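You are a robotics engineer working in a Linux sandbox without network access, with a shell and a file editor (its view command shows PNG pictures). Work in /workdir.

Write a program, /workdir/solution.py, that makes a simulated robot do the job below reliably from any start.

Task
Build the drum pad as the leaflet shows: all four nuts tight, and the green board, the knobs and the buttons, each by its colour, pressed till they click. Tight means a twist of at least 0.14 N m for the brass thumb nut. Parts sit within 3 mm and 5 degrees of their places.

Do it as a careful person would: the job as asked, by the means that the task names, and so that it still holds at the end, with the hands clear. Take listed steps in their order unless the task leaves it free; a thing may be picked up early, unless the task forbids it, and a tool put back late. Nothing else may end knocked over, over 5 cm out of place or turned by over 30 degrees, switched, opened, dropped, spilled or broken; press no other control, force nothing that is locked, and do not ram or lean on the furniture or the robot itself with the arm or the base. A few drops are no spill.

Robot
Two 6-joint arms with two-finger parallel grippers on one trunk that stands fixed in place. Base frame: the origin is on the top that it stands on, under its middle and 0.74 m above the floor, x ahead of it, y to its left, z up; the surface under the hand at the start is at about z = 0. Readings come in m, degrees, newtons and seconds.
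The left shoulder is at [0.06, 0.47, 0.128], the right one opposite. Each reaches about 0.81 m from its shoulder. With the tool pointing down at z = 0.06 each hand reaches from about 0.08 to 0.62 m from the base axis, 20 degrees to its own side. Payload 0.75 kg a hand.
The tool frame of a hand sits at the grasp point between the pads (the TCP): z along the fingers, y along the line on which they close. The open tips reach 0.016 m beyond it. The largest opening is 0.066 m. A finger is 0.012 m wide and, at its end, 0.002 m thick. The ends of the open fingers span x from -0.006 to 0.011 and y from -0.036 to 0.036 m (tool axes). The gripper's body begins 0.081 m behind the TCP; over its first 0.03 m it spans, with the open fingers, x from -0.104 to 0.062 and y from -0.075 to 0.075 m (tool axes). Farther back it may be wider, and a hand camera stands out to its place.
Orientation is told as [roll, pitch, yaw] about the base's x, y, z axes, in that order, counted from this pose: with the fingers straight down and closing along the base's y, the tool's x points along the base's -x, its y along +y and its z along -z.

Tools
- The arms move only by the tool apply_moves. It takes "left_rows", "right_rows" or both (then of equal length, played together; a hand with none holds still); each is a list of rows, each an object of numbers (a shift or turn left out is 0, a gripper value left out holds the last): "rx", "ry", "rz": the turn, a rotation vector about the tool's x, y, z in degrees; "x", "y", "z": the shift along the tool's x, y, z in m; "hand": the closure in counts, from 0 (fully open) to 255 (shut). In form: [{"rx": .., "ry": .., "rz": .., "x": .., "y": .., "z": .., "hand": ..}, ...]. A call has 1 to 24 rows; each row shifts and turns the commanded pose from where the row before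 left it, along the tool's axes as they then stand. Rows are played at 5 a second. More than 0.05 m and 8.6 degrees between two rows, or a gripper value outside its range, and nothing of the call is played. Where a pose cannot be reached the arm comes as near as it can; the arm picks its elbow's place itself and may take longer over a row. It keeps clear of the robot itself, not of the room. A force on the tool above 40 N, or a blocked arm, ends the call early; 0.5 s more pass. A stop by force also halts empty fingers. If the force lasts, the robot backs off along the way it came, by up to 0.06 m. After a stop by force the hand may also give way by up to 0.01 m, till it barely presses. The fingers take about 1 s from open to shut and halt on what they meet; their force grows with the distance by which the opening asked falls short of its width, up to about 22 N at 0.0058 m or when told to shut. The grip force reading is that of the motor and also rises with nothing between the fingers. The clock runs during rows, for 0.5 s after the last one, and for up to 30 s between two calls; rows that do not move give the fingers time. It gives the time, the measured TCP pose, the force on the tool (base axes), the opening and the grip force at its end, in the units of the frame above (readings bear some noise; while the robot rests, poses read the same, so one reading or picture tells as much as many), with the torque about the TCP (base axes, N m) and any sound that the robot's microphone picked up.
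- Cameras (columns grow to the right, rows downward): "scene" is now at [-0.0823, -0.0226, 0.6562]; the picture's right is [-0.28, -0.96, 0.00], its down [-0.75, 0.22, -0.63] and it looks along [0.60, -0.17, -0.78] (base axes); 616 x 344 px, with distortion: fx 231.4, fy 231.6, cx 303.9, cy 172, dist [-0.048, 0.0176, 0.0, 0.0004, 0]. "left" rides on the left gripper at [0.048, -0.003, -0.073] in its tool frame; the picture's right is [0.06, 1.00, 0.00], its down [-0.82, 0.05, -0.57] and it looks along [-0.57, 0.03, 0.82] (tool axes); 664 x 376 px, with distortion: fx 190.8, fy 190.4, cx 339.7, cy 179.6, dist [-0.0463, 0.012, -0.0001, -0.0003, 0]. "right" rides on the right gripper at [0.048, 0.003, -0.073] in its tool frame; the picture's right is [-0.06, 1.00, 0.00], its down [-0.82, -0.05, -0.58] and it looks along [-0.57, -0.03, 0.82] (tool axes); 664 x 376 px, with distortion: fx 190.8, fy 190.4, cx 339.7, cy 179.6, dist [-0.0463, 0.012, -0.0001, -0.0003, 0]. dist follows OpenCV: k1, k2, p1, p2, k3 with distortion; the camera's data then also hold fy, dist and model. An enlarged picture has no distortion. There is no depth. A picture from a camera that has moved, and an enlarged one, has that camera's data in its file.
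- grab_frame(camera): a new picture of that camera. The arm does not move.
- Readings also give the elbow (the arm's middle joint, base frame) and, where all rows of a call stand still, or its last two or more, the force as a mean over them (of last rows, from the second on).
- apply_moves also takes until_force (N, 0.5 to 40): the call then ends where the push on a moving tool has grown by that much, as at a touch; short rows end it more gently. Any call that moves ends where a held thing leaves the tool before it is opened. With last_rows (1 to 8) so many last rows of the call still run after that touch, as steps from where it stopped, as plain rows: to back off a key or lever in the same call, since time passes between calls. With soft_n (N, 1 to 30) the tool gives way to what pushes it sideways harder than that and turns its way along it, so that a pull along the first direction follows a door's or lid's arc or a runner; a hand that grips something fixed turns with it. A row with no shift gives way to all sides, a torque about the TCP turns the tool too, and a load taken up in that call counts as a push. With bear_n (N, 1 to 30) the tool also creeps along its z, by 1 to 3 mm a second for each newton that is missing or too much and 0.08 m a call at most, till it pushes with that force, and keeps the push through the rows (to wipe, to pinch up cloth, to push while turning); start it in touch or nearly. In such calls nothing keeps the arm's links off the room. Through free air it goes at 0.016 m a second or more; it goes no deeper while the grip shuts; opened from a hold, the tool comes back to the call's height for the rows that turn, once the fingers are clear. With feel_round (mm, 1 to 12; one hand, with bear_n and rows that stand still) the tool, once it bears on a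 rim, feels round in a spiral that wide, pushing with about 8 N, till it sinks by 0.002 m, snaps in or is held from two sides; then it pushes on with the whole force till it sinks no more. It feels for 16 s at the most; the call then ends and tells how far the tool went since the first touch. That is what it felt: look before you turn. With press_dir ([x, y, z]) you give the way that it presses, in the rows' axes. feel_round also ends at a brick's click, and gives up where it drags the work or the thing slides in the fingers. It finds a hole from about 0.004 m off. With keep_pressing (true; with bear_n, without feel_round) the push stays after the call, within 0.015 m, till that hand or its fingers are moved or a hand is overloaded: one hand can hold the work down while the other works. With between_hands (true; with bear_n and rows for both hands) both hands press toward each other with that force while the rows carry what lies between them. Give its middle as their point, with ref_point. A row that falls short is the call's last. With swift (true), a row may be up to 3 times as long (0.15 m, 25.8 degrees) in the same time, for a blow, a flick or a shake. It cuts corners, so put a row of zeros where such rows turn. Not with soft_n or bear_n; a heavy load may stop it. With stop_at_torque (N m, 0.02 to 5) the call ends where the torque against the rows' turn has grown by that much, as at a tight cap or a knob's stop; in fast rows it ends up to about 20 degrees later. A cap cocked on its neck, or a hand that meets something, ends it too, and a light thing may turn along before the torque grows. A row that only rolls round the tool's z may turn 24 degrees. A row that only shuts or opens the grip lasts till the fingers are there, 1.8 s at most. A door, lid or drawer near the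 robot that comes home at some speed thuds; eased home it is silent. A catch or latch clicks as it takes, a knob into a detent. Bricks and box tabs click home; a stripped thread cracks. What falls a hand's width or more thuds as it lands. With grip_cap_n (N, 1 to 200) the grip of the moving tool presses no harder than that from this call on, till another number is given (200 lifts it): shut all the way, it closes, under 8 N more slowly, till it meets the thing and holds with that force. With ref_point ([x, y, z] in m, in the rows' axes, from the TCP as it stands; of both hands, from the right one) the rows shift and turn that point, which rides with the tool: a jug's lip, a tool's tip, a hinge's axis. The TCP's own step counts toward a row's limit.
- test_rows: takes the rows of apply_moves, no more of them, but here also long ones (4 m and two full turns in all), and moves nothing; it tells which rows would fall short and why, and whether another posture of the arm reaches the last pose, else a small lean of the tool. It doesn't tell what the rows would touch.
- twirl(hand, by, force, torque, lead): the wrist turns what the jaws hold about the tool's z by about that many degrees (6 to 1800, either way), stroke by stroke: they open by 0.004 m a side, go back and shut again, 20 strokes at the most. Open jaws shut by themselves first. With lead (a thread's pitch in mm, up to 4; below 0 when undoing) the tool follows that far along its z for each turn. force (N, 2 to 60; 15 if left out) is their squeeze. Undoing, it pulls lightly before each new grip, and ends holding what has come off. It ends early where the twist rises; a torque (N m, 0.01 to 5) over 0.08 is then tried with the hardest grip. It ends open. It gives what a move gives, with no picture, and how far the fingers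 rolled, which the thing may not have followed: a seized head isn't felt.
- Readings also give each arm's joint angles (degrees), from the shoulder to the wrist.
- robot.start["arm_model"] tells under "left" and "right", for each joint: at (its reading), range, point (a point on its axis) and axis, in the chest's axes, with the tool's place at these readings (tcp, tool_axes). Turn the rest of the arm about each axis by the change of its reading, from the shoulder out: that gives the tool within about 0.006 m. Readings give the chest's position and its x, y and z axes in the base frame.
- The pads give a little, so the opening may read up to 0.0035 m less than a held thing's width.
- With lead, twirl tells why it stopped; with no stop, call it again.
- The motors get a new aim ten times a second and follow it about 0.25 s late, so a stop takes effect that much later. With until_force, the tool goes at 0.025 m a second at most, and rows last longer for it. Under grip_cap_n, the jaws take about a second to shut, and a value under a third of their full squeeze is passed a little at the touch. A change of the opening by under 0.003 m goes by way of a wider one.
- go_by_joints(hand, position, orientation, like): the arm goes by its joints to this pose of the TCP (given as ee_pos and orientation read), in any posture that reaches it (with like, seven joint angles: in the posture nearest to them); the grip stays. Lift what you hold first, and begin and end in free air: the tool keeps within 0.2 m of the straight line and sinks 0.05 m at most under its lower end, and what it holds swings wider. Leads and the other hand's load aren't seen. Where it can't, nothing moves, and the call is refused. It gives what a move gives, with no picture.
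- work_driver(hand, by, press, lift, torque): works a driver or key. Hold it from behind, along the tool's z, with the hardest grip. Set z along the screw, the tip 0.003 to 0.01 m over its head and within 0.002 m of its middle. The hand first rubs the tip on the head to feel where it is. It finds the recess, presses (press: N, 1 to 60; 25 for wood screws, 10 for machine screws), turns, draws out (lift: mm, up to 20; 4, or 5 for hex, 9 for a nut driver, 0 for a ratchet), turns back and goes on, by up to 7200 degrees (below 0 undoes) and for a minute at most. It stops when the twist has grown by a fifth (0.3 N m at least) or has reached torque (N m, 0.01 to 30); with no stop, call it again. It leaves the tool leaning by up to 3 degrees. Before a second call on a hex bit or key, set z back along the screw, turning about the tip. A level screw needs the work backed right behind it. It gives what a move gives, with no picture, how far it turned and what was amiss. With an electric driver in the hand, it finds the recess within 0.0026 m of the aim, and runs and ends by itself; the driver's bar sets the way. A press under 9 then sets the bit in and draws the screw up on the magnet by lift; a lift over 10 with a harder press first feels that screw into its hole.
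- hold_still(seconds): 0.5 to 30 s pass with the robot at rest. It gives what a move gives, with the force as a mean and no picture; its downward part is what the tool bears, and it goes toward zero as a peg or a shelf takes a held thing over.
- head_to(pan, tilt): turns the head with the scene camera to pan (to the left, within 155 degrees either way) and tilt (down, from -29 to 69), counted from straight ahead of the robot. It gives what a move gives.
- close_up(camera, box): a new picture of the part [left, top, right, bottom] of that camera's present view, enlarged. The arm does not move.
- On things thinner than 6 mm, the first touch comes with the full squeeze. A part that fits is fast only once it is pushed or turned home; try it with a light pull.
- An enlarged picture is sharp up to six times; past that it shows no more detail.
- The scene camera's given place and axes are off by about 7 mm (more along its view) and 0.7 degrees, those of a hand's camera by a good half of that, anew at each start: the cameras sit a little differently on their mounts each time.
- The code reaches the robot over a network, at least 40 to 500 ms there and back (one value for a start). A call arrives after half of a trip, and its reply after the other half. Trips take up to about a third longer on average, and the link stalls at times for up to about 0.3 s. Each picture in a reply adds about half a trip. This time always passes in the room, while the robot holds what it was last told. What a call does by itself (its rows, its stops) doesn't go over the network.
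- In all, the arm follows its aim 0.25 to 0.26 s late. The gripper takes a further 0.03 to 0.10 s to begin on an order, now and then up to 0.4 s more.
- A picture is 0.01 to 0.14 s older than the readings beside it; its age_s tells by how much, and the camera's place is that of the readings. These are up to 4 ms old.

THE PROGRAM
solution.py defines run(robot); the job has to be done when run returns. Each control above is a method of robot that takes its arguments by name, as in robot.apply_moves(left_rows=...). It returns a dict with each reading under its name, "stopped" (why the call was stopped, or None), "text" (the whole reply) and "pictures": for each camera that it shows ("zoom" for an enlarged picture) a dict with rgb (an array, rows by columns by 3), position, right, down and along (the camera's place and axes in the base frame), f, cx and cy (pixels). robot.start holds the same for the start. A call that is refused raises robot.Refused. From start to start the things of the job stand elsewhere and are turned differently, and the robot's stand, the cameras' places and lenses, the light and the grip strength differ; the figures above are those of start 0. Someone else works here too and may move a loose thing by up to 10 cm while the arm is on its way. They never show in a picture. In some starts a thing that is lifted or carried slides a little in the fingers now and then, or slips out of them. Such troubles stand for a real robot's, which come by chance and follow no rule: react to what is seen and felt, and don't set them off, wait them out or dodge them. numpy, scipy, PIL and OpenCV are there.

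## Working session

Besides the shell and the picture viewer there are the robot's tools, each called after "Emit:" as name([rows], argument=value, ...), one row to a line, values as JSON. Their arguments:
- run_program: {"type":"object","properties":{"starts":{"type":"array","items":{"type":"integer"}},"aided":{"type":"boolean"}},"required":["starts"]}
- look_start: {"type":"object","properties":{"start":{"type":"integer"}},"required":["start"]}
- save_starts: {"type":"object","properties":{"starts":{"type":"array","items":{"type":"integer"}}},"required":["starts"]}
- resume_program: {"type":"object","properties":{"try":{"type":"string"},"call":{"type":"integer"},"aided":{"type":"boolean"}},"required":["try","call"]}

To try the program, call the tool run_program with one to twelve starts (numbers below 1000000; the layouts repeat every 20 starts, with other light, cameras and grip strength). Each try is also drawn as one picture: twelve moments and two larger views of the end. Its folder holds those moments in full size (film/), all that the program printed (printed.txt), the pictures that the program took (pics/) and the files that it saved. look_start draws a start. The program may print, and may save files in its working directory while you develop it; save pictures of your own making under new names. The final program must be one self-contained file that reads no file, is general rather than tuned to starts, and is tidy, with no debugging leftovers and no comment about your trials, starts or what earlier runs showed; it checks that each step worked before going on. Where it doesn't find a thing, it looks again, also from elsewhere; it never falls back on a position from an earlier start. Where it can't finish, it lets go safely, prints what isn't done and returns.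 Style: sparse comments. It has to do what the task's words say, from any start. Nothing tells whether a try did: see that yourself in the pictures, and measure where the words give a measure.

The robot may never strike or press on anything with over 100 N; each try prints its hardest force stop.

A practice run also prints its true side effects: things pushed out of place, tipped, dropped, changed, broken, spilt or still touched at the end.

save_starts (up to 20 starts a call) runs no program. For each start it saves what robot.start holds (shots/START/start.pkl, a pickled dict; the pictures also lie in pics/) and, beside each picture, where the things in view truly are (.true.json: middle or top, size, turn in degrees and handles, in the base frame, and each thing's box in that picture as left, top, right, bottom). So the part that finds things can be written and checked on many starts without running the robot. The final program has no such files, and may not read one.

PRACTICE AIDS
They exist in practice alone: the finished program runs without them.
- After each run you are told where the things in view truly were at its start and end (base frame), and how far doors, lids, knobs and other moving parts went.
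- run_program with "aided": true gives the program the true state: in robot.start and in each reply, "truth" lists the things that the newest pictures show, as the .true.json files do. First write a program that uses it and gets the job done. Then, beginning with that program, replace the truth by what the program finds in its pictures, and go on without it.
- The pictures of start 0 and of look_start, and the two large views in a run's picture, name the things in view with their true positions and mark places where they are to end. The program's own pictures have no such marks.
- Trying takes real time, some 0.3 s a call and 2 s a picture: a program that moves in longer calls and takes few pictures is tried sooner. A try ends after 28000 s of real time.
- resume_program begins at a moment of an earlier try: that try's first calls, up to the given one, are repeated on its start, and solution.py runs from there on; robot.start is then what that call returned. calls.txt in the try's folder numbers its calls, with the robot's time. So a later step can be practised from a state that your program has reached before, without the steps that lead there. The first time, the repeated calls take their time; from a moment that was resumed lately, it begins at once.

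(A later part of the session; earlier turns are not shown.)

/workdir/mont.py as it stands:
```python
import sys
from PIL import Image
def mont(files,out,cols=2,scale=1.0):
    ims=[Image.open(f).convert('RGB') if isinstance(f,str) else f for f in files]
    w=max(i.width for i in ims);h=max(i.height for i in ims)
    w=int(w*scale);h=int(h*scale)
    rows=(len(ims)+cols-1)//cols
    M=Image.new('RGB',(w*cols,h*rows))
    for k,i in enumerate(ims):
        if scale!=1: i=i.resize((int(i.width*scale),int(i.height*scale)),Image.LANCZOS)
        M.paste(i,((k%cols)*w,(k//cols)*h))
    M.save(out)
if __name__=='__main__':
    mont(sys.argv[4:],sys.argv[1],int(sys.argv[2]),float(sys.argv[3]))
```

```bash
cd /workdir; cat src/k_job.py; cat dev.py; ls exp tmp runs
```

```text
# ---------------------------------------------------------------- the job

class Seat:
    """Where a part belongs, in mm. It meets its guides at entry above there, and is lowered to drop.

    snap is the greatest force with which it may be pressed home.
    """

    def __init__(self, kind, label, x, y, z, entry, drop, snap=0, in_lid=False):
        self.kind, self.label, self.place, self.snap, self.in_lid = kind, label, place(x, y, z), snap, in_lid
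        self.entry, self.drop = entry * MM, drop * MM

    def pose(self, bench):
        return (shifted(bench.lid, -EZ * bench.lid[2, 3]) if self.in_lid else bench.case) @ self.place


def side_name(y):
    return "left" if y > 0 else "right" if y < 0 else "middle"


BUTTON_KINDS = [YELLOW_BUTTON, GREEN_BUTTON, YELLOW_BUTTON, RED_BUTTON, BLUE_BUTTON, RED_BUTTON]
SEATS = [Seat(BOARD, "green board", 36, 0, 27.4, 8, 2, snap=20),
         Seat(SPEAKER, "loudspeaker", -29.85, 40, 20.6, 6, -1),
         Seat(BATTERY, "battery", -29.85, -37.9, 20.6, 7, -1),
         Seat(PLATE, "top plate", 0, 0, CASE_TOP, 13, -1),
         *(Seat(NUT, "%s %s nut" % ("back" if x > 0 else "front", side_name(y)), x, y, 62.3, 4.2, -1.5) for x, y in STUDS[::-1]),
         *(Seat(kind, "%s %s" % (side_name(y), kind.name), x, y, 41.5, 16, 3, snap=20, in_lid=True)
           for kind, (x, y) in zip(BUTTON_KINDS, BUTTON_HOLES)),
         *(Seat(KNOB, side_name(y) + " knob", x, y, 60, 11, 3, snap=8) for x, y in SHAFTS)]
PECKS = [np.zeros(3)] * 2 + [heading(a * DEG) * r * MM for r, a in ((1.2, 0), (1.2, 180), (1.2, 90), (1.2, 270), (2.2, 45), (2.2, 225))]


class Job:
    """filled tells which part is in which seat; clicked holds the seats whose parts were heard to snap in."""

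    def __init__(self, robot):
        self.bench = Bench([Linkage(robot.start, side).shoulder for side in ("left", "right")])
        self.arms = [Arm(robot, side, self.bench) for side in ("left", "right")]
        self.head = Head(robot, self.bench)
        self.filled, self.clicked, self.done, self.blanks = {}, set(), [], []

    def use(self, arm):
        for other in self.arms:
            if other is not arm:
                other.park()
        return arm

    def nearest_arm(self, point):
        return min(self.arms, key=lambda arm: norm(arm.shoulder - point))

    # Finding the parts.

    def prepare(self):
        if self.head.whole is None:
            self.use(None)
            self.head.find_kit()
            self.take_stock()
        for arm in self.arms:
            if not arm.calibrated:
                self.use(arm).calibrate()

    def note(self, pics, kinds, centre, radius, least=LIKELY, patience=5):
        """Records the loose parts in some pictures, but no doubtful one where a close look found nothing."""
        seen = search(pics, kinds, centre * [1, 1, 0] + 0.02 * EZ, radius, self.bench, patience)
        seen = [part for part in seen if part.merit > (CERTAIN if any(map(part.overlaps, self.blanks)) else least)]
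        say("note", *["%s %.2f %s %d," % (p.kind.name, p.merit, (p.middle / MM).round(), p.tilt / DEG) for p in seen if not any(p.kind is o.kind and p.overlaps(o) for o in self.bench.parts)])  #dbg
        self.bench.take_in(seen)

    def wanted(self):
        return [kind for kind in KINDS if any(seat.kind is kind and seat not in self.filled for seat in SEATS)]

    def take_stock(self):
        self.use(None)
        self.head.find_case()
        pics, centre = self.head.tiles(), apply(self.bench.base, (0.31, -0.03, 0.02))
        self.bench.clutter = TopView(pics, centre, 0.55).clutter(self.bench)
        self.note(pics, self.wanted(), centre, 0.52)

    def choose(self, seat):
        """A loose part for a seat. If none is known, the head and then the hands look for one."""
        kind, bench = seat.kind, self.bench
        if not bench.loose(kind):
            self.take_stock()
        for x, y in ((0.11, -0.08), (0, -0.03), (0.1, -0.3), (-0.08, -0.36), (-0.22, -0.14), (0.11, 0.1), (-0.03, 0.3), (-0.22, 0.14)):
            spot = np.array([x, y, 0.02])
            arm = self.nearest_arm(spot)
            if not bench.loose(kind) and self.use(arm).view(spot, 0.1, -15):
                self.note([arm.look()], [kind], spot, 0.22)
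        if not bench.loose(kind):
            raise Trouble("no %s was found" % kind.name)
        shoulder = self.nearest_arm(seat.place[:3, 3]).shoulder
        return min(bench.loose(kind), key=lambda part: norm(part.middle - shoulder) + part.failures)

    def examine(self, arm, part):
        """Takes a close look at a part and at what lies round it. Tells whether it is there."""
        bench, kind = self.bench, part.kind
        whole = arm.look()
        pic = arm.zoom(part.middle, kind.radius + 0.018)
        seen = locate(pic, kind, part.middle, 0.016, bench, part)
        there = seen.merit > (0.48 if kind.folds else LIKELY)
        if there:
            part.pose, part.examined = rested(pic, seen, bench), True
            self.note([whole], [k for k in self.wanted() if k is not PLATE], part.middle, 0.075, CERTAIN, 0)
        else:
            bench.parts.remove(part)
            self.blanks.append(part)
            self.note([whole], [kind], part.middle, 0.16, 0.48)
        say("examine", kind.name, seen.merit, part.middle / MM, part.tilt / DEG, versus(part, pic), whole.sure)  #dbg
        return there

    # Picking up and setting down.

    def approach(self, part, seat):
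        """Brings a hand over a part. Returns the grip, or None if the part has gone."""
        grip = best_grip(self.arms, part, seat) if part.examined or part.tilt < 15 * DEG else None
        for attempt in range(4):
            if grip:
                arm = self.use(grip.arm)
                arm.travel(raised(grip.pose, HOVER), min(grip.width + 0.03, WIDEST))
            else:
                arm = self.use(self.nearest_arm(part.middle))
                if attempt or not arm.view(part.middle):
                    break
            if not self.examine(arm, part):
                return None
            grip = best_grip(self.arms, part, seat)
            if grip and grip.arm is arm:
                d = offset(raised(grip.pose, HOVER), arm.pose)
                if norm(d[:3]) < 0.025 and norm(d[3:]) < 12 * DEG:
                    return grip
        raise Trouble("the %s can't be reached" % part.kind.name)

    def grasp(self, grip, part):
        arm, T = grip.arm, grip.pose
        arm.slide(raised(T, 0.03), raised(T, 0.002), width=grip.opening, rest=2)
        arm.settle(T[:3, 3], within=0.8 * MM, tries=2)
        arm.set_opening(0)
        say("closed", arm.width / MM, offset(arm.pose, T) / U6)  #dbg
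        if abs(arm.width + MM - grip.width) > 0.003:
            raise Trouble("the fingers missed the %s" % part.kind.name)
        meant, got = inv(T) @ part.pose, inv(arm.pose) @ part.pose
        part.in_hand, arm.held = nudged(meant, offset(got, meant) * [1, 0, 1, 0, 1, 0]), part
        arm.slide(raised(arm.pose, 0.04))
        self.check_hold(arm)

    def check_hold(self, arm):
        """Measures how the part sits in the fingers."""
        part, kind, axes = arm.held, arm.held.kind, arm.pose[:3, :3]
        if arm.width < 0.008:
            raise Trouble("the %s slipped out" % kind.name)
        pic = arm.zoom(part.middle, kind.radius + 0.008)
        poses = [kind.at(rot(axes[:, 1] * a * DEG) @ part.pose[:3, :3], part.middle) for a in (0, -12, 12)]
        firm = near_pose(pic, kind, poses[:1], spread((2, 0.7, 2), 2 if kind.folds else 0.7, axes), slack=0.008)
        swung = near_pose(pic, kind, poses, spread((2, 0.7, 2), (1.5, 8, 1.5), axes), slack=0.008)
        seen = swung if swung.merit > firm.merit + 0.05 else firm
        say("hold", firm.merit, swung.merit, offset(inv(arm.pose) @ seen.pose, part.in_hand) / U6, apply(inv(arm.pose) @ seen.pose, kind.grips[0][2]) / MM, arm.width / MM, versus(seen, pic))  #dbg
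        if seen.merit < 0.3:
            raise Trouble("the %s sits badly in the fingers" % kind.name)
        part.pose, part.in_hand = seen.pose, inv(arm.pose) @ seen.pose

    def set_down(self, arm, taker):
        part = arm.held
        T = way_down(arm, part, taker)
        arm.travel(raised(T, 0.035))
        arm.look()
        pose = T @ part.in_hand
        T = shifted(T, EZ * (MAT_TOP * MM - apply(pose, part.kind.corners)[:, 2].min()))
        arm.slide(raised(T, 0.003), pace=0.008, rest=2)
        arm.creep(apply(arm.pose, PAD) * [1, 1, 0] + EZ * (apply(T, PAD)[2] - 0.5 * MM), PAD, free=False)
        lean = -np.arcsin(T[2, 0])
        R = rot(T[:3, 1] * (lean - falls_to(part.kind, part.in_hand, lean))) @ part.pose[:3, :3]
        arm.let_go(0.014)
        part.pose = part.kind.at(R, part.middle)
        arm.slide(raised(arm.pose, HOVER))

    def fetch(self, seat):
        """Returns an arm that holds a part for the seat, and the tool's pose there."""
        part = None
        for _ in range(10):
            if part not in self.bench.loose():
                part = self.choose(seat)
            part.failures += 1
            grip = self.approach(part, seat)
            if grip:
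                self.grasp(grip, part)
                cost, T = way_in(grip.arm, part, part.in_hand, grip.width, seat)
                say("way in", cost, T is not None and grip.arm.solve(T) / DEG)  #dbg
                if cost < DETOUR + 2:
                    return grip.arm, T
                self.set_down(grip.arm, self.nearest_arm(seat.place[:3, 3]))
        raise Trouble("the %s couldn't be taken the right way up" % seat.kind.name)

    # Fitting a part.

    def aim(self, arm, seat, target):
        """Holds the part just over its guides. Returns the target as this arm reckons it."""
        part, over = arm.held, EZ * (seat.entry + 0.0045)
        arm.look()
        self.check_hold(arm)
        arm.slide(shifted(target, over) @ inv(part.in_hand), pace=0.006, rest=2)
        if seat.kind is PLATE:
            target = part.pose @ inv(self.head.find_plate(part.pose, arm.pose)) @ target
            for _ in range(4):
                yaw = offset(target, part.pose)[5]
                if abs(yaw) > 0.1 * DEG:
                    arm.play([nudged(arm.command, np.r_[0, 0, 0, EZ * (yaw + np.sign(yaw) * 0.08 * DEG)])], rest=2)
        if part.tilt > 5 * DEG:
            raise Trouble("the %s can't be held level" % seat.kind.name)
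        return target[:3, 3]

    def insert(self, arm, T, seat):
        """Lowers the held part into its seat. Where it meets a rim, it is lifted and aimed anew."""
        part = arm.held
        target, hover = T @ part.in_hand, EZ * (seat.entry + 0.016)
        if seat.kind is NUT and part.middle[0] < -0.08 and target[0, 3] > 0:
            arm.travel(shifted(T, hover + [-0.15, 0.02 * np.sign(target[1, 3]), 0]))  # round the open holes
        arm.travel(shifted(T, hover))
        for k, peck in enumerate(PECKS):
            goal, foot = self.aim(arm, seat, target) + peck, part.in_hand[:3, 3]
            arm.settle(goal + EZ * (seat.entry + 1.5 * MM), foot, 0.4 * MM)
            say("aimed", offset(part.pose, target) / U6, versus(part, arm.zoom(part.middle, part.kind.radius + 0.01)))  #dbg
            heights = np.linspace(seat.entry + MM, seat.drop, 2 + int((seat.entry - seat.drop) / 0.0055))[1:]
            for height in heights:
                arm.creep(goal + EZ * height, foot, free=False)
                say("  at", (part.pose[:3, 3] - goal) / MM, height / MM, arm.force)  #dbg
                if part.pose[2, 3] - goal[2] > height + 0.004:
                    break
            if part.pose[2, 3] - goal[2] < (max(seat.drop, 0) + seat.entry) / 2 + 0.5 * MM:
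                break
            arm.slide(shifted(arm.pose, EZ * 0.014), pace=0.006)
        else:
            raise Trouble("the %s doesn't go in" % seat.label)
        arm.let_go()
        arm.rise(0.035)
        self.check_seat(arm, part, seat, target)

    def check_seat(self, arm, part, seat, target):
        bench, kind = self.bench, seat.kind
        pic = arm.zoom(part.middle, kind.radius + 0.012)
        seen = near_pose(pic, kind, [target], spread(3, 4), bench.walls + bench.part_blocks([part]) if kind is not PLATE else [])
        d = offset(seen.pose, target)
        say("seated", seen.merit, d / U6, versus(seen, pic))  #dbg
        self.hear(seat)
        if seat not in self.clicked and (seen.merit < 0.3 or norm(d[:2]) > 0.0035 or d[2] > max(0.6 * seat.entry, 0.0035)
                                         or seen.tilt > (10 if seat.snap or kind is NUT else 4.5) * DEG):
            part.examined = False
            raise Trouble("the %s isn't in its place" % seat.label)
        self.filled[seat], part.placed, part.pose = part, True, target
        if kind is PLATE:
            bench.parts.remove(part)
            bench.lid = target
            bench.arrange()
            self.use(None)
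            bench.lid = self.head.find_plate(target)
            bench.arrange()

    def hear(self, seat):
        """Books the sounds so far. What pops under a shaft or a knob is the board."""
        for sound in self.bench.sounds:
            if "snap" in sound and seat.snap:
                self.clicked.add(seat)
            elif "pop" in sound:
                self.clicked.discard(seat if seat.in_lid else SEATS[0])
        self.bench.sounds.clear()

    def press_home(self, seat):
        """Presses on the part's top with the shut fingertips till it clicks."""
        part = self.filled[seat]
        top = seat.pose(self.bench)[:3, 3] + EZ * (0.0142 if seat.kind is BOARD else 2 * seat.kind.middle[2])
        options = []
        for arm in self.arms:
            for lean in range(0, 25, 3):
                tip = np.array([3.5 + min(lean, 5), 0, 16]) * MM
                T = arm.over(top, lean * DEG) @ frame(None, -tip)
                options.append((strain(arm, T, 0.03) + (lean / (8 if seat.kind is KNOB else 16)) ** 2 + arm.parked, (arm, T, tip)))
        _, choice = cheapest(options, lambda choice: crowding(choice[1], 0, self.bench, part))
        if choice is None:
            raise Trouble("the %s can't be reached" % seat.label)
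        arm, T, tip = choice
        self.use(arm).travel(shifted(T, EZ * 0.028), 0)
        arm.look()
        arm.slide(shifted(T, EZ * 0.007), pace=0.008, rest=2)
        arm.settle(top + EZ * 0.004, tip, MM)
        arm.press(tip, seat.snap, 0.013)
        arm.rise(0.03)
        self.hear(seat)
        if seat not in self.clicked:
            raise Trouble("the %s didn't click" % seat.label)

    def screw(self, seat):
        arm = self.use(self.nearest_arm(seat.place[:3, 3]))
        Wrench(arm, self.filled[seat], seat.pose(self.bench)[:3, 3]).tighten()

    def fill(self, seat):
        self.prepare()
        if seat not in self.filled:
            self.insert(*self.fetch(seat), seat)
        checkpoint(self, "placed " + seat.label)  #dbg
        if seat.snap and seat not in self.clicked:
            self.press_home(seat)
        if seat.kind is NUT:
            self.screw(seat)

    def recover(self):
        """Empties the hands, takes them away and looks at the whole bench."""
        for arm in self.arms:
            if arm.held and arm.width < 0.008:
                self.bench.parts.remove(arm.held)
                arm.held = None
            if arm.held:
                arm.rise(0.025)
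                self.set_down(arm, arm)
            elif not arm.parked:
                arm.let_go()
                arm.rise(0.04)
        if self.head.whole is not None:
            self.take_stock()

    def build(self):
        for seat in SEATS:
            for attempt in range(7):
                if seat not in self.done:
                    checkpoint(self, "%s %d" % (seat.label, attempt))  #dbg
                    try:
                        if attempt:
                            self.recover()
                        self.fill(seat)
                        self.done.append(seat)
                    except Trouble as trouble:
                        say("TROUBLE", trouble)  #dbg
                        print("%s: %s" % (seat.label, trouble))
                    self.hear(seat)
            if seat not in self.done:
                self.recover()
                break
        self.use(None)

    def left_to_do(self):
        return [seat.label for seat in SEATS if seat not in self.done or seat.snap and seat not in self.clicked]


def run(robot):
    job = Job(robot)
    job = resumed(job, robot)  #dbg
    try:
        job.build()
    except (Trouble, robot.Refused) as trouble:
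        print("Stopped:", trouble)
    left = job.left_to_do()
    print("Not done: " + ", ".join(left) if left else "The drum pad is built.")
import glob,json,pickle,sys,os
from PIL import Image
from mont import mont
for _f in sorted(glob.glob('/workdir/src/*.py')): exec(compile(open(_f).read(),_f,'exec'))
np.set_printoptions(precision=2,suppress=True,linewidth=200)
def loadpic(base):
    d=json.load(open(base+'.json'));d['rgb']=np.array(Image.open(base+'.png').convert('RGB'));return Picture(d)
def rect(P,cam,z,x0,x1,y0,y1,s=5,grid=10):
    xs=np.arange(x1,x0,-1/s);ys=np.arange(y1,y0,-1/s)
    X=np.stack(list(np.meshgrid(xs,ys,indexing='ij'))+[np.full((len(xs),len(ys)),z)],-1)*MM
    im=sample(P.rgb,P.project(apply(inv(cam),X))).copy()
    im=(255*(im/255.)**.7).astype(np.uint8)
    for x in range(int(np.ceil(x0/grid))*grid,int(x1),grid):
        for y in range(int(np.ceil(y0/grid))*grid,int(y1),grid):
            cv2.circle(im,(int((y1-y)*s),int((x1-x)*s)),1,(255,0,255) if x and y else (0,255,0),-1)
        cv2.putText(im,str(x),(0,int((x1-x)*s)+4),0,.4,(255,255,0),1)
    for y in range(int(np.ceil(y0/grid))*grid,int(y1),grid): cv2.putText(im,str(y),(int((y1-y)*s)-10,10),0,.35,(255,255,0),1)
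    return Image.fromarray(im)
def draw(pic,shape,T,s=2,im=None,col=(255,0,255)):
    im=cv2.resize(pic.rgb,None,fx=s,fy=s,interpolation=cv2.INTER_CUBIC) if im is None else np.array(im)
    X,uv,n,_,_,_=traced(pic,shape,T)
    for p in uv: cv2.circle(im,tuple(int(round(v*16)) for v in (p+.5)*s-.5),12,col,-1,cv2.LINE_AA,4)
    return Image.fromarray(im)
def label(im,t):
    a=np.array(im);cv2.putText(a,t,(4,16),0,.55,(0,0,0),3);cv2.putText(a,t,(4,16),0,.55,(255,255,0),1);return Image.fromarray(a)
def tune(build,x,sig,reaches,verbose=True):
    """build(x)-> list of (pic, shape in camera frame with fixed topology); x dict."""
    keys=list(sig);x0=np.array([x[k] for k in keys],float);S=np.array([sig[k] for k in keys],float)
    for reach in reaches:
        base=build(x);G=[]
        for pic,sh in base:
            s2=Edges(sh.table.copy(),sh.blocks);s2.table[:,16]=np.arange(len(sh.table))
            X,uv,n,sl,tone,idx=traced(pic,s2,np.eye(4));idx=idx.astype(int)
            r,w=nearest_edges(pic,uv,n,tone,reach) if len(idx) else (np.zeros(0),)*2
            G.append((idx,sl,r,w*sh.table[idx,16]/(1+(r/(.4*reach))**2)**2))
        J=[]
        for k in keys:
            y=dict(x);y[k]+=1e-4
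            J.append(np.concatenate([((b.table[g[0],:3]-a.table[g[0],:3])*g[1]).sum(1)/1e-4 for (_,a),(_,b),g in zip(base,build(y),G)]))
        J=np.array(J).T;r=np.concatenate([g[2] for g in G]);w=np.concatenate([g[3] for g in G])/(.4*reach)**2
        cur=np.array([x[k] for k in keys])
        d=np.linalg.solve(J.T@(J*w[:,None])+np.diag(1/S**2),J.T@(w*r)-(cur-x0)/S**2)
        for k,v in zip(keys,d):x[k]+=v
    if verbose:print('rms',round(np.sqrt((w*r*r).sum()/w.sum()),2),'in',round(float((w*(.4*reach)**2).mean()),2))
    return x
U6=np.r_[[MM]*3,[DEG]*3]
exec(open('/workdir/dbg.py').read())
def entries(run):
    f=open(f'/workdir/runs/{run}/log.pkl','rb');out=[]
    while True:
        try:out.append(pickle.load(f))
        except Exception:return out
class Log:
    def __init__(s,run):
        s.run=run;s.E=entries(run);s.start=s.E[0][2]
        files=[f[:-4] for f in sorted(glob.glob(f'/workdir/runs/{run}/pics/*.png'),key=lambda f:int(os.path.basename(f).split('_')[0]))]
        ns=[e[0] for e in s.E if e[1]=='call' and e[2] in('grab_frame','close_up')]
        files=[f for f in files if not os.path.basename(f).startswith('000_')]
        s.files=dict(zip(ns,files[len(files)-len(ns):] if len(files)>len(ns) else files));s.meta={e[0]:e[2] for e in s.E if e[1]=='pic'}
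        s.calls={e[0]:e[2:] for e in s.E if e[1]=='call'}
        pl=[t for t in s.start.get('truth') or [] if t['name']=='top plate']
        s.c=np.array([pl[0]['centre'][0],pl[0]['centre'][1]-.232,0]) if pl else None
    def pic(s,n):
        P=loadpic(s.files[n]);m=s.meta.get(n);P.n=n;P.run=s.run;P.truth=s.calls[n][2].get('truth');P.meta=m
        if m:
            P.cam=m['cam']
            if m['hidden'] is not None:P.hidden=cv2.imdecode(m['hidden'],0)>0
        return P
    def of(s,k):return [(e[0],)+e[2:] for e in s.E if e[1]==k]
def img(P,g=.8):return label(Image.fromarray((255*(P.rgb/255.)**g).astype(np.uint8)),str(getattr(P,'n','')))
exp:
e1.py
e2.py
e3.py
e4.py
restore.py

runs:
002_start0
003_start0
004_start1
004_start17
004_start18
004_start6
005_start19
005_start20
005_start21
006_start18
007_start18
008_start17
009_start12
009_start16
009_start18
009_start5
009_start6
009_start9
010_start14
010_start4
011_start14
012_start14
013_start14
014_start14
015_start14
016_start14
017_start14
018_start4
019_start40
019_start41
019_start42
019_start43
019_start44
019_start47
019_start48
019_start50
019_start51
019_start53
019_start55
019_start59

tmp:
D.json
F0.pkl
F1.pkl
F10.pkl
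F11.pkl
F12.pkl
F13.pkl
F14.pkl
F15.pkl
F16.pkl
F17.pkl
F2.pkl
F3.pkl
F4.pkl
F5.pkl
F6.pkl
F7.pkl
F8.pkl
F9.pkl
R.pkl
__pycache__
a.png
an.py
an2.py
an3.py
an4.py
arm.pkl
b.png
ba.py
col.py
d1.py
d2.py
d3.py
d4.py
d5.py
d6.py
data.py
fing.py
kin.py
l.py
leaf.py
model.py
p1.py
p2.py
parts.py
q.py
shapes.py
slack.py
studs.py
t1.py
v.py
```

```bash
cd /workdir; cat exp/e3.py; echo ------; cat exp/e4.py; echo -----; cat exp/restore.py; echo ----; cat tmp/data.py; cat tmp/v.py
```

```text
def restore(robot,n_of):
    import sys;sys.path.insert(0,'/workdir');import dev
    s=_os.getcwd().split('start')[-1].split('_')[0];Lg=dev.Log('010_start'+s);now=robot.start;robot.start=Lg.start;c=Lg.of('truth')[0][2]
    n=n_of(Lg);n0=max(k for k in Lg.meta if k<=n);m=Lg.meta[n0]
    bench=Bench([Linkage(robot.start,s).shoulder for s in('left','right')]);bench.locate(m['base'])
    bench.landmarks=mat_shape()+Edges(blocks=case_outside().blocks)+PLATE.shape.at(place(0,0,54.3))
    A=Arm(robot,'right',bench);A.mount=m['mount'];A.told_mount=inv(A.link.pose([v for k,v in Lg.of('move') if k<n0][-1]['q']))@Lg.pic(n0).told
    for k,v in sorted(Lg.meta.items()):
        if k<n and v['side']=='right' and v['found'] and v['found'][2]>.45:A.q=A.link.angles(Lg.pic(k).told@inv(A.told_mount));A.learn(Fit(*v['found']))
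    k,mv=[(k,v) for k,v in Lg.of('move') if k<=n][-1]
    A.read(Lg.calls[k][2]);A.command=mv['command'];A.tracked=True
    def tr(name):return [((np.array(t['centre'])-c)/MM,t['yaw'],t['tilt'],t['foot_top_z']) for t in _D.truth if name in t['name'] and t['centre'][2]>.045]
    return A,tr
def run(robot):
    A,tr=restore(robot,lambda Lg:184 if Lg.run.endswith('14') else 183)
    A.set_opening(.032);A.slide(shifted(A.pose,EZ*.03));say(*tr('knob')[0],*tr('board')[0])
    tip=np.array([3.,0,16])*MM;p=np.array((36,-52,78))*MM;T=A.over(p,0*DEG)@frame(None,-tip)
    A.travel(shifted(T,EZ*.02));A.look();A.slide(shifted(T,EZ*.006),width=0.,rest=3);A.settle(p+EZ*.003,tip,within=.001)
    q=A.q.copy();mid,half=A.slack(q);qc=q+mid+A.bias;qc[1]+=half[1];r=-A.jacobian(q,tip)[2]
    for i in range(18):
        qc[1]+=.0012/r[1]
        f=max(0,(qc[1]-mid[1]-half[1]-A.bias[1]-A.q[1])*STIFFNESS[1]/r[1])
        A.play([A.link.pose(qc+f*r/STIFFNESS*[0,0,1,1,1,0])],rest=1);say('push',f,(apply(A.pose,tip)-p)/MM,(A.q-q)/DEG*10,A.force,*tr('knob')[0],*tr('board')[0])
        if f>10:break
    A.slide(shifted(T,EZ*.04),width=.04);A.zoom(p,.03);say(*tr('knob')[0],*tr('board')[0])
------
def run(robot):
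    bench=Bench([Linkage(robot.start,s).shoulder for s in('left','right')])
    L,R=(Arm(robot,s,bench) for s in('left','right'))
    L.park();R.park()
    head=Head(robot,bench);head.find_kit()
    robot.grab_frame(camera='scene');truth=list(_D.truth)
    pl=[t for t in truth if t['name']=='top plate'][0]['centre'];c=np.array([pl[0],pl[1]-.232,0]);note('truth',truth,c);note('base',bench.base)
    head.tiles();head.zoom(np.array([.26,0,.13]),.16)
    for A in(L,R):
        A.set_opening(0);print('grip',A.call('hold_still',seconds=.5)[A.side+'_grip_force'])
-----
def restore(robot,n_of):
    import sys;sys.path.insert(0,'/workdir');import dev
    s=_os.getcwd().split('start')[-1].split('_')[0];Lg=dev.Log('010_start'+s);now=robot.start;robot.start=Lg.start;c=Lg.of('truth')[0][2]
    n=n_of(Lg);n0=max(k for k in Lg.meta if k<=n);m=Lg.meta[n0]
    bench=Bench([Linkage(robot.start,s).shoulder for s in('left','right')]);bench.locate(m['base'])
    bench.landmarks=mat_shape()+Edges(blocks=case_outside().blocks)+PLATE.shape.at(place(0,0,54.3))
    A=Arm(robot,'right',bench);A.mount=m['mount'];A.told_mount=inv(A.link.pose([v for k,v in Lg.of('move') if k<n0][-1]['q']))@Lg.pic(n0).told
    for k,v in sorted(Lg.meta.items()):
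        if k<n and v['side']=='right' and v['found'] and v['found'][2]>.45:A.q=A.link.angles(Lg.pic(k).told@inv(A.told_mount));A.learn(Fit(*v['found']))
    k,mv=[(k,v) for k,v in Lg.of('move') if k<=n][-1]
    A.read(Lg.calls[k][2]);A.command=mv['command'];A.tracked=True
    def tr(name):return [((np.array(t['centre'])-c)/MM,t['yaw'],t['tilt'],t['foot_top_z']) for t in _D.truth if name in t['name'] and t['centre'][2]>.045]
    return A,tr
----
import sys;sys.path.insert(0,'/workdir')
from dev import *
NAMES={'block battery':BATTERY,'small loudspeaker':SPEAKER,'top plate':PLATE,'encoder board':BOARD,'brass thumb nut':NUT,'yellow arcade button':YELLOW_BUTTON,'green arcade button':GREEN_BUTTON,'red arcade button':RED_BUTTON,'blue arcade button':BLUE_BUTTON,'encoder knob':KNOB}
def mkbench(c,base=None):
    b=Bench([(.06,.47,.128),(.06,-.47,.128)]);b.base=frame(None,-c) if base is None else base;b.arrange();return b
def headsets():
    for r in sorted(glob.glob('/workdir/runs/019_*')+glob.glob('/workdir/runs/009_*')):
        L=Log(os.path.basename(r));n,T,c=L.of('truth')[0]
        base=L.of('base')[0][1] if L.of('base') else [m['base'] for m in L.meta.values() if m['side']][0]
        yield L,[L.pic(k) for k in range(10,16)],[(NAMES[t['name']],np.array(t['centre'])-c,t) for t in T if t['name'] in NAMES],mkbench(c,base)
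import sys;sys.path.insert(0,'/workdir')
from dev import *
L=Log(sys.argv[1]);cols=int(sys.argv[2]);sc=float(sys.argv[3]);ns=[]
for a in sys.argv[4:]:
    if '-' in a:
        lo,hi=map(int,a.rstrip('z').split('-'));ns+=[n for n in L.files if lo<=n<=hi and (not a.endswith('z') or L.calls[n][0]=='close_up')]
    else:ns.append(int(a))
mont([img(L.pic(n)) for n in ns if n in L.files],'/workdir/tmp/a.png',cols,sc)
```

```bash
cd /workdir; ls runs/016_start14 runs/017_start14; for r in 013 014 015; do echo == $r; head -c 2500 runs/${r}_start14/say.txt; done
```

```text
runs/016_start14:
calls.txt
film
film.png
log.pkl
pics
printed.txt
say.txt
solution.py

runs/017_start14:
calls.txt
film
film.png
log.pkl
pics
printed.txt
say.txt
solution.py
== 013
1 378 roll 320 [-62.6 -85.2 74.0] 159.49 lag 0.46 twist 0.084 20.90 11.80 [2.8 6.4 -0.2] [-65.0 -85.0 65.0] 161.00 -90.00
2 383 roll -319.49 [-61.9 -88.3 73.9] -159.31 lag -0.23 twist -0.067 30.80 0.10 [4.5 6.5 1.4] [-65.0 -85.0 65.0] 161.00 -90.00
3 386 roll 60 [-66.3 -85.6 74.2] -100.03 lag 0.49 twist 0.116 21.40 11.70 [0.1 1.0 -0.1] [-65.0 -85.0 65.0] 102.00 -90.00
4 387 roll 8 [-66.4 -85.3 74.2] -92.01 lag 0.46 twist 0.069 21.40 12.50 [1.4 4.1 -0.6] [-65.0 -85.0 65.0] 94.00 -90.00
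5 389 roll 8 [-66.5 -85.0 74.2] -84.01 lag 0.47 twist 0.106 21.40 12.00 [-1.1 0.1 -0.1] [-65.0 -85.0 65.0] 86.00 -90.00
6 390 roll 8 [-66.5 -84.6 74.1] -76.17 lag 0.63 twist 0.086 21.40 12.60 [2.7 7.2 0.5] [-65.0 -85.0 65.0] 78.00 -90.00
7 392 roll 8 [-66.5 -84.4 74.2] -68.08 lag 0.54 twist 0.148 21.40 12.20 [-1.2 1.0 0.8] [-65.0 -85.0 65.0] 71.00 -90.00
8 394 roll 8 [-65.8 -85.1 74.2] -60.22 lag 0.68 twist 0.110 21.20 12.30 [1.1 3.4 0.1] [-65.0 -85.0 65.0] 69.00 -90.00
9 395 roll 8 [-65.4 -86.1 74.2] -52.13 lag 0.59 twist 0.133 20.80 11.30 [-1.2 -0.9 -0.3] [-65.0 -85.0 65.0] 69.00 -90.00
10 397 roll 8 [-65.4 -86.3 74.2] -44.01 lag 0.46 twist 0.139 20.80 10.60 [2.9 6.1 0.8] [-65.0 -85.0 64.0] 64.00 -90.00
11 398 roll 8 [-65.4 -86.9 74.2] -36.16 lag 0.61 twist 0.161 20.80 10.70 [-0.3 -1.1 0.2] [-65.0 -85.0 64.0] 59.00 -90.00
12 400 roll 8 [-65.4 -87.1 74.5] -27.82 lag 0.28 twist 0.085 20.90 11.00 [3.3 4.6 2.2] [-65.0 -85.0 64.0] 55.00 -90.00
13 401 roll 8 [-66.1 -88.0 74.0] -20.07 lag 0.52 twist 0.101 20.60 10.50 [-0.3 -1.9 0.6] [-65.0 -85.0 64.0] 55.00 -90.00
14 403 roll 8 [-66.9 -88.7 73.7] -12.00 lag 0.46 twist 0.067 20.30 12.30 [0.7 -0.8 1.7] [-65.0 -85.0 64.0] 55.00 -90.00
15 405 roll 8 [-67.2 -89.2 74.0] -4.37 lag 0.83 twist 0.173 20.30 12.10 [-1.9 -4.7 1.5] [-65.0 -85.0 64.0] 51.00 -90.00
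16 406 roll 8 [-68.4 -89.3 73.9] 3.97 lag 0.49 twist 0.139 19.80 11.40 [-0.8 -1.0 3.1] [-65.0 -85.0 64.0] 48.00 -90.00
17 408 roll 8 [-69.1 -88.5 73.9] 12.06 lag 0.40 twist 0.036 20.00 11.00 [-0.9 0.3 4.9] [-65.0 -85.0 64.0] 42.00 -90.00
18 410 roll 4 [-68.9 -87.7 73.5] 15.85 lag 0.60 twist 0.088 20.00 11.60 [1.7 2.3 4.8] [-65.0 -85.0 64.0] 42.00 -90.00
19 411 roll -3 [-68.7 -87.9 73.6] 14.18 lag -0.72 twist -0.132 20.00 11.30 [-2.3 -2.2 0.2] [-65.0 -85.0 64.0] 44.00 -90.00
20 413 roll -100 [-59.8 -89.1 74.0] -86.19 lag -0.36 twist -0.082 20.20 11.50 [1.3 -1.3 0.8] [-65.0 -85.0 65.0] 139.00 -90.00
21 417    > apply_moves stopped in row 7 (right hand): the torque grew by the amount aske== 014
1 376 roll 320 nut in tool [0.2 -2.4 8.1] 159.46 lag 0.49 twist 0.093 20.90 11.80 [2.1 4.7 -0.2] [-65.0 -85.0 65.0] 161.00 -90.00
2 380 roll -220 nut in tool [-3.0 -2.1 8.1] -60.01 lag -0.04 twist -0.050 31.00 0.10 [0.2 -0.9 -0.7] [-65.0 -85.0 65.0] 161.00 -90.00
3 380 look right 1.68 0.80 120.92 [1.2 -0.9 0.3 -0.0 0.5 -0.0] True
4 382   creep [-2.8 7.1 0.7] miss [1.1 -0.0 1.5]
5 383   creep [-1.1 0.0 -1.5] miss [-0.2 0.2 0.2]
6 386 roll 40 nut in tool [4.7 -0.5 8.5] -19.48 lag 0.49 twist 0.094 20.60 25.20 [1.7 0.8 -0.7] [-65.0 -85.0 65.0] 126.00 -90.00
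8 388 hold nut in tool [4.7 -0.5 8.5] -19.35 lag 0.36 twist 0.033 20.60 25.30 [1.6 0.9 0.0] [-65.0 -85.0 65.0] 126.00 -90.00
9 390 hold nut in tool [4.7 -0.5 8.5] -19.35 lag 0.36 twist 0.061 20.60 25.00 [2.5 1.9 -0.4] [-65.0 -85.0 65.0] 126.00 -90.00
10 393 hold nut in tool [4.7 -0.5 8.5] -19.35 lag 0.36 twist 0.024 20.60 24.90 [1.8 0.6 0.1] [-65.0 -85.0 65.0] 126.00 -90.00
11 394 roll 4 nut in tool [4.7 -0.5 8.5] -15.67 lag 0.67 twist 0.084 20.60 25.10 [4.5 5.1 0.8] [-65.0 -85.0 65.0] 122.00 -90.00
12 394 roll 4 nut in tool [4.5 -0.6 8.3] -11.50 lag 0.51 twist 0.122 20.60 24.50 [3.3 1.3 -0.4] [-65.0 -85.0 65.0] 118.00 -90.00
13 396 roll 4 nut in tool [4.5 -0.7 8.3] -7.17 lag 0.18 twist 0.143 20.60 24.60 [1.7 0.1 -0.4] [-65.0 -85.0 65.0] 114.00 -90.00
14 396 roll 4 nut in tool [4.8 -0.7 8.4] -3.51 lag 0.52 twist 0.084 20.50 25.20 [5.2 2.7 1.8] [-65.0 -85.0 65.0] 111.00 -90.00
15 398 roll 4 nut in tool [4.8 -0.7 8.4] 0.14 lag 0.87 twist 0.123 20.50 24.80 [4.6 6.0 0.5] [-65.0 -85.0 65.0] 107.00 -90.00
16 398 roll 4 nut in tool [4.9 -0.7 8.4] 4.72 lag 0.28 twist 0.078 20.50 25.30 [2.9 1.1 0.2] [-65.0 -85.0 65.0] 103.00 -90.00
17 401 hold nut in tool [4.9 -0.8 8.4] 4.73 lag 0.27 twist 0.107 20.50 24.50 [2.6 1.0 0.4] [-65.0 -85.0 65.0] 103.00 -90.00
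19 402 roll 4 nut in tool [5.0 -0.8 8.4] 8.17 lag 0.84 twist 0.119 20.50 25.10 [5.9 5.4 2.2] [-65.0 -85.0 65.0] 99.00 -90.00
20 403 roll 4 nut in tool [5.0 -0.9 8.3] 12.72 lag 0.29 twist 0.098 20.50 24.90 [5.9 4.7 3.0] [-65.0 -85.0 65.0] 95.00 -90.00
21 404 roll 4 nut in tool [5.0 -1.1 8.4] 16.35 lag 0.66 twist 0.108 20.50 25.30 [3.9 2.0 0.2] [-65.0 -85.0 65.0] 91.00 -90.00
22 405 roll 4 nut in tool [5.0 -1.2 8.4] 20.38 lag 0.63 twist 0.076 20.50 24.70 [4.5 0.3 0.9] [-65.0 -85.0 65.0] 87.00 -90.00
23 406 roll 4 nut in tool [5.0 -1.3 8.3] 24.33 lag 0.68 twist 0.126 20.50 25.10 [3.8 -1.5 -0.2] [-65.0 -85.0 65.0] 84.00 -90.00
24 407 roll 4 nut in tool [5.0 -1.2 8.2] 28.== 015
2 268 [36.0 -52.0 69.0] -28.00 0 [0.061, 0.078] [36.0 0.0 49.0] 90.00 0 [0.027, 0.071]
4 270 look right 1.58 0.77 238.83 [-0.4 -0.0 -0.3 0.1 -0.2 -0.0] True
6 274   creep [0.4 -0.5 -4.2] miss [0.5 -0.4 -1.5]
7 275   creep [-0.5 0.4 -1.0] miss [0.6 -0.5 1.0]
8 276 push [0.2 -1.6 -0.1] [2.3 3.0 -0.1] [36.0 -53.0 69.0] -28.00 5 [0.06, 0.079] [36.0 0.0 49.0] 90.00 0 [0.027, 0.071]
9 277 push [-0.3 -1.2 -0.5] [5.0 8.5 2.8] [36.0 -53.0 69.0] -28.00 5 [0.06, 0.078] [36.0 0.0 49.0] 90.00 0 [0.027, 0.071]
10 278 push [-1.1 -2.3 -1.4] [-0.2 0.7 0.1] [36.0 -53.0 68.0] -28.00 4 [0.059, 0.077] [36.0 0.0 49.0] 90.00 0 [0.027, 0.071]
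11 280 push [-1.2 -2.5 -1.7] [2.3 3.6 3.1] [36.0 -53.0 68.0] -28.00 4 [0.059, 0.077] [36.0 0.0 49.0] 90.00 0 [0.027, 0.071]
12 281    > apply_moves heard: snap, pop
12 281 push [-1.1 -2.8 -1.5] [-1.6 -2.1 4.7] [36.0 -53.0 68.0] -28.00 3 [0.059, 0.077] [36.0 0.0 49.0] 90.00 0 [0.027, 0.071]
13 282 push [-0.8 -3.7 -1.7] [-1.1 -1.4 5.4] [36.0 -54.0 68.0] -28.00 4 [0.059, 0.077] [36.0 -1.0 50.0] 90.00 1 [0.027, 0.073]
14 283 push [-1.0 -3.9 -1.7] [-4.2 -5.4 6.9] [36.0 -54.0 68.0] -28.00 4 [0.059, 0.078] [36.0 -1.0 50.0] 90.00 2 [0.027, 0.074]
15 284 push [-0.8 -3.6 -1.9] [1.3 1.2 14.8] [36.0 -54.0 68.0] -28.00 4 [0.059, 0.077] [36.0 -1.0 50.0] 90.00 1 [0.027, 0.073]
16 286 push [-1.1 -3.6 -2.1] [3.8 5.4 19.7] [36.0 -54.0 68.0] -28.00 4 [0.059, 0.077] [36.0 -1.0 50.0] 90.00 1 [0.027, 0.073]
19 289 [36.0 -52.0 69.0] -28.00 0 [0.061, 0.078] [36.0 0.0 50.0] 90.00 0 [0.028, 0.072]
21 291 look right 1.64 0.82 188.85 [-1.2 -2.3 -1.0 0.2 0.1 -0.2] True
23 295   creep [-1.1 1.1 1.2] miss [0.2 -1.4 -1.0]
24 296   creep [-0.2 1.4 1.0] miss [0.2 1.0 2.4]
25 298   creep [-0.2 -1.0 -2.4] miss [-0.3 0.3 -1.4]
27 300 side [-2.7 -0.7 0.7] [1.9 -2.1 -3.1] [36.0 0.0 54.0] 91.00 1 [0.032, 0.076] [0.0 -1.0 63.0] -90.00 0 [0.055, 0.071]
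28 301 side [-3.6 -0.1 0.7] [9.7 9.7 1.1] [35.0 0.0 54.0] 91.00 2 [0.031, 0.076] [0.0 -1.0 63.0] -90.00 0 [0.055, 0.071]
29 302 side [-4.2 0.4 0.5] [14.4 10.2 1.9] [35.0 0.0 54.0] 91.00 3 [0.031, 0.076] [0.0 -1.0 63.0] -89.00 0 [0.055, 0.071]
30 304 side [-5.8 0.3 8.8] [1.9 -14.2 -4.7] [33.0 1.0 60.0] 90.00 5 [0.035, 0.085] [-1.0 0.0 65.0] -90.00 1 [0.055, 0.074]
31 305 side [-6.2 1.6 5.8] [10.8 -2.5 -1.5] [33.0 2.0 58.0] 90.00 6 [0.033, 0.083] [-1.0 1.0 63.0] -90.00 0 [0.055, 0.071]
32 306 side [-6.7 1.7 5.7] [19.4 9.8 3.9] [33.0 2.0 58.0] 90.00 7 [0.032, 0.083] [-1.0 1.0 63.0] -90.00 0 [0.055, 0.071]
33 307 side [-26.4 8.8 8.8] [6.8
```

```bash
cd /workdir; tail -n +22 runs/014_start14/say.txt | cut -c1-130 | head -60; awk '/^def restore/,0' runs/012_start14/solution.py | tail -n +12| head -40; echo; awk '/^def run/,0' runs/010_start14/solution.py | head -90
```

```text
24 407 roll 4 nut in tool [5.0 -1.2 8.2] 28.45 lag 0.56 twist 0.113 20.60 24.40 [5.6 2.2 1.6] [-65.0 -85.0 65.0] 79.00 -90.00
25 409 hold nut in tool [4.9 -1.3 8.2] 28.56 lag 0.45 twist 0.097 20.60 24.90 [4.6 3.1 1.8] [-65.0 -85.0 65.0] 79.00 -90.00
27 410 roll 4 nut in tool [4.9 -1.3 8.2] 32.19 lag 0.82 twist 0.177 20.60 24.80 [3.2 0.0 -0.4] [-65.0 -85.0 65.0] 76.00 -90.00
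28 411 roll 4 nut in tool [5.0 -1.5 8.3] 36.56 lag 0.45 twist 0.136 20.60 24.90 [4.8 2.1 2.5] [-65.0 -85.0 65.0] 72.00 -90.00
29 412 roll 4 nut in tool [5.0 -1.5 8.3] 40.26 lag 0.75 twist 0.160 20.60 24.60 [1.2 -4.1 -0.4] [-65.0 -85.0 65.0] 68.00 -90.00
30 413 roll 4 nut in tool [5.0 -1.6 8.4] 44.65 lag 0.35 twist 0.109 20.60 25.00 [2.4 -2.2 0.2] [-65.0 -85.0 64.0] 64.00 -90.00
31 414 roll 4 nut in tool [5.0 -1.7 8.4] 48.34 lag 0.67 twist 0.191 20.60 24.60 [4.1 0.5 0.8] [-65.0 -85.0 64.0] 60.00 -90.00
32 415 roll 4 nut in tool [5.1 -1.7 8.5] 52.53 lag 0.48 twist 0.188 20.60 25.60 [4.2 0.1 1.0] [-65.0 -85.0 64.0] 56.00 -90.00
33 418 hold nut in tool [5.1 -1.8 8.5] 52.83 lag 0.18 twist 0.116 20.60 25.10 [5.6 1.4 1.9] [-65.0 -85.0 64.0] 56.00 -90.00
35 419 roll 4 nut in tool [5.0 -1.9 8.4] 56.16 lag 0.85 twist 0.206 20.60 24.60 [2.8 -2.1 0.3] [-65.0 -85.0 64.0] 53.00 -90.00
36 420 roll 4 nut in tool [5.0 -2.0 8.4] 60.33 lag 0.67 twist 0.200 20.60 25.40 [4.8 1.3 3.4] [-66.0 -85.0 64.0] 49.00 -90.00
37 421 roll 4 nut in tool [4.9 -2.2 8.4] 64.34 lag 0.67 twist 0.170 20.60 24.40 [5.1 -0.2 3.3] [-66.0 -85.0 64.0] 45.00 -90.00
38 422 roll 4 nut in tool [4.8 -2.3 8.4] 68.26 lag 0.75 twist 0.231 20.60 25.10 [2.5 -2.5 1.7] [-66.0 -85.0 64.0] 42.00 -90.00
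39 423 roll 4 nut in tool [4.5 -2.2 8.4] 72.31 lag 0.70 twist 0.297 20.60 24.80 [0.7 -3.9 1.8] [-66.0 -85.0 64.0] 39.00 -90.00
40 424 roll 4 nut in tool [4.0 -2.3 8.5] 76.24 lag 0.77 twist 0.326 20.80 24.80 [1.0 -4.2 0.5] [-66.0 -85.0 64.0] 39.00 -90.00
41 426 hold nut in tool [4.0 -2.5 8.6] 76.64 lag 0.37 twist 0.155 20.80 25.00 [1.7 -3.2 0.7] [-66.0 -85.0 64.0] 38.00 -90.00
43 428 roll 4 nut in tool [3.9 -2.5 8.7] 80.22 lag 0.79 twist 0.222 20.80 25.30 [0.9 -4.5 1.7] [-66.0 -85.0 64.0] 35.00 -90.00
44 428 roll 4 nut in tool [3.8 -2.6 8.7] 84.22 lag 0.78 twist 0.230 20.80 25.20 [0.5 -6.3 0.5] [-66.0 -85.0 64.0] 31.00 -90.00
45 429 roll 4 nut in tool [3.7 -2.8 8.7] 87.97 lag 1.04 twist 0.317 20.80 25.20 [2.0 -2.6 6.1] [-66.0 -85.0 64.0] 27.00 -90.00
46 431 roll 4 nut in tool [3.4 -2.8 8.5] 92.17 lag 0.84 twist 0.284 20.90 25.20 [2.9 -2.4 5.7] [-66.0 -85.0 64.0] 24.00 -90.00
47 432 roll 4 nut in tool [3.0 -2.8 8.5] 95.99 lag 1.01 twist 0.314 21.00 25.30 [1.3 -2.6 4.2] [-66.0 -85.0 64.0] 22.00 -90.00
48 432 roll 4 nut in tool [2.3 -2.6 8.4] 100.31 lag 0.70 twist 0.248 21.10 25.00 [2.0 -0.7 3.0] [-66.0 -85.0 64.0] 21.00 -90.00
49 435 hold nut in tool [2.2 -2.6 8.4] 100.51 lag 0.50 twist 0.122 21.00 25.20 [2.7 -1.7 3.4] [-66.0 -85.0 64.0] 21.00 -90.00
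    def tr(name):return [((np.array(t['centre'])-c)/MM,t['yaw'],t['tilt'],t['foot_top_z']) for t in _D.truth if name in t['name'] and t['centre'][2]>.045]
    return A,tr
def run(robot):
    A,tr=restore(robot,lambda Lg:min(k for k,v in Lg.calls.items() if v[0]=='twirl')-1)
    def roll(to,pre=None,step=23.9,**k):
        d=to-A.link.angles(A.command)[5]/DEG;n=int(abs(d)/step)+1
        rows=([{'hand':closure(pre)}] if pre is not None else [])+[{'rz':d/n}]*n+[{'x':0}]*3
        r=A.call('apply_moves',right_rows=rows,**k);A.command=A.command@frame(turn_z(d*DEG))
        say('roll',to,A.pose[:3,3]/MM,'lag %.2f'%((A.link.angles(A.command)-A.q)[5]/DEG),'twist %.3f'%A.twist,A.width/MM,r['right_grip_force'],A.force,*tr('nut')[0])
    hi=0
    for i in range(11):
        roll(160,0,grip_cap_n=12)
        if abs(A.twist)>.16:hi+=1;A.zoom(np.array([-.065,-.085,.066]),.02)
        if hi>=2:break
        roll(-160 if not hi else 100,.029)
        A.creep(A.pose[:3,3]-EZ*.7*MM)
    for cap in(8,16,20,200):
        roll(0,.029)
        roll(1,0,grip_cap_n=cap)
        for a in(2,3,5,8,12,20):roll(a)
    roll(0,.029);A.zoom(np.array([-.065,-.085,.066]),.02)

_run=run
def run(robot):
    t0=_tm.time()
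    try:_run(Spy(robot))
    finally:print("sim %.0f real %.0f cpu %.0f calls %d"%(_D.t,_tm.time()-t0,_tm.process_time(),_D.n))

def run(robot):
    bench,L,R,head,c=setup(robot)
    jobs=[(R,BOARD,'encoder board',0,20,place(36,0,27.3),8,30),(R,SPEAKER,'speaker',0,20,place(-30,40,20.3),6,0),(R,BATTERY,'battery',0,15,place(-30,-38,20.3),7,0),(L,PLATE,'top plate',0,20,place(0,0,54.3),13,6),
      (R,BUTTONS['green'],'green arcade',0,20,place(-5,0,41.2),16,30),(R,KNOB,'knob',0,15,place(36,-52,58),12,30),(R,NUT,'thumb nut',3,0,place(-65,-85,62),4.3,6)]
    parts=[truth_part(j[1],j[2],c,j[3]) for j in jobs];bench.parts=parts
    for (A,kind,name,k,lean,seat,entry,force),part in zip(jobs,parts):
        if A is L:R.park()
        pick(A,part,lean,(0,0,11) if kind is NUT else (3,0,12));put(A,seat,entry,force)
        if kind is NUT:
            for i in range(3):
                r=A.call('twirl',hand=A.side,by=720,force=15,torque=.18,lead=.8);say('twirl',(A.pose[:3,3]-seat[:3,3])/MM,A.q/DEG);A.lose_track();A.zoom(seat[:3,3],.03);say(tr(name,c))
        release(A);say('TRUTH',name,tr(name,c))
        if A is L:L.park();bench.landmarks=mat_shape()+Edges(blocks=case_outside().blocks)+PLATE.shape.at(seat)

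_run=run
def run(robot):
    t0=_tm.time()
    try:_run(Spy(robot))
    finally:print("sim %.0f real %.0f cpu %.0f calls %d"%(_D.t,_tm.time()-t0,_tm.process_time(),_D.n))
```

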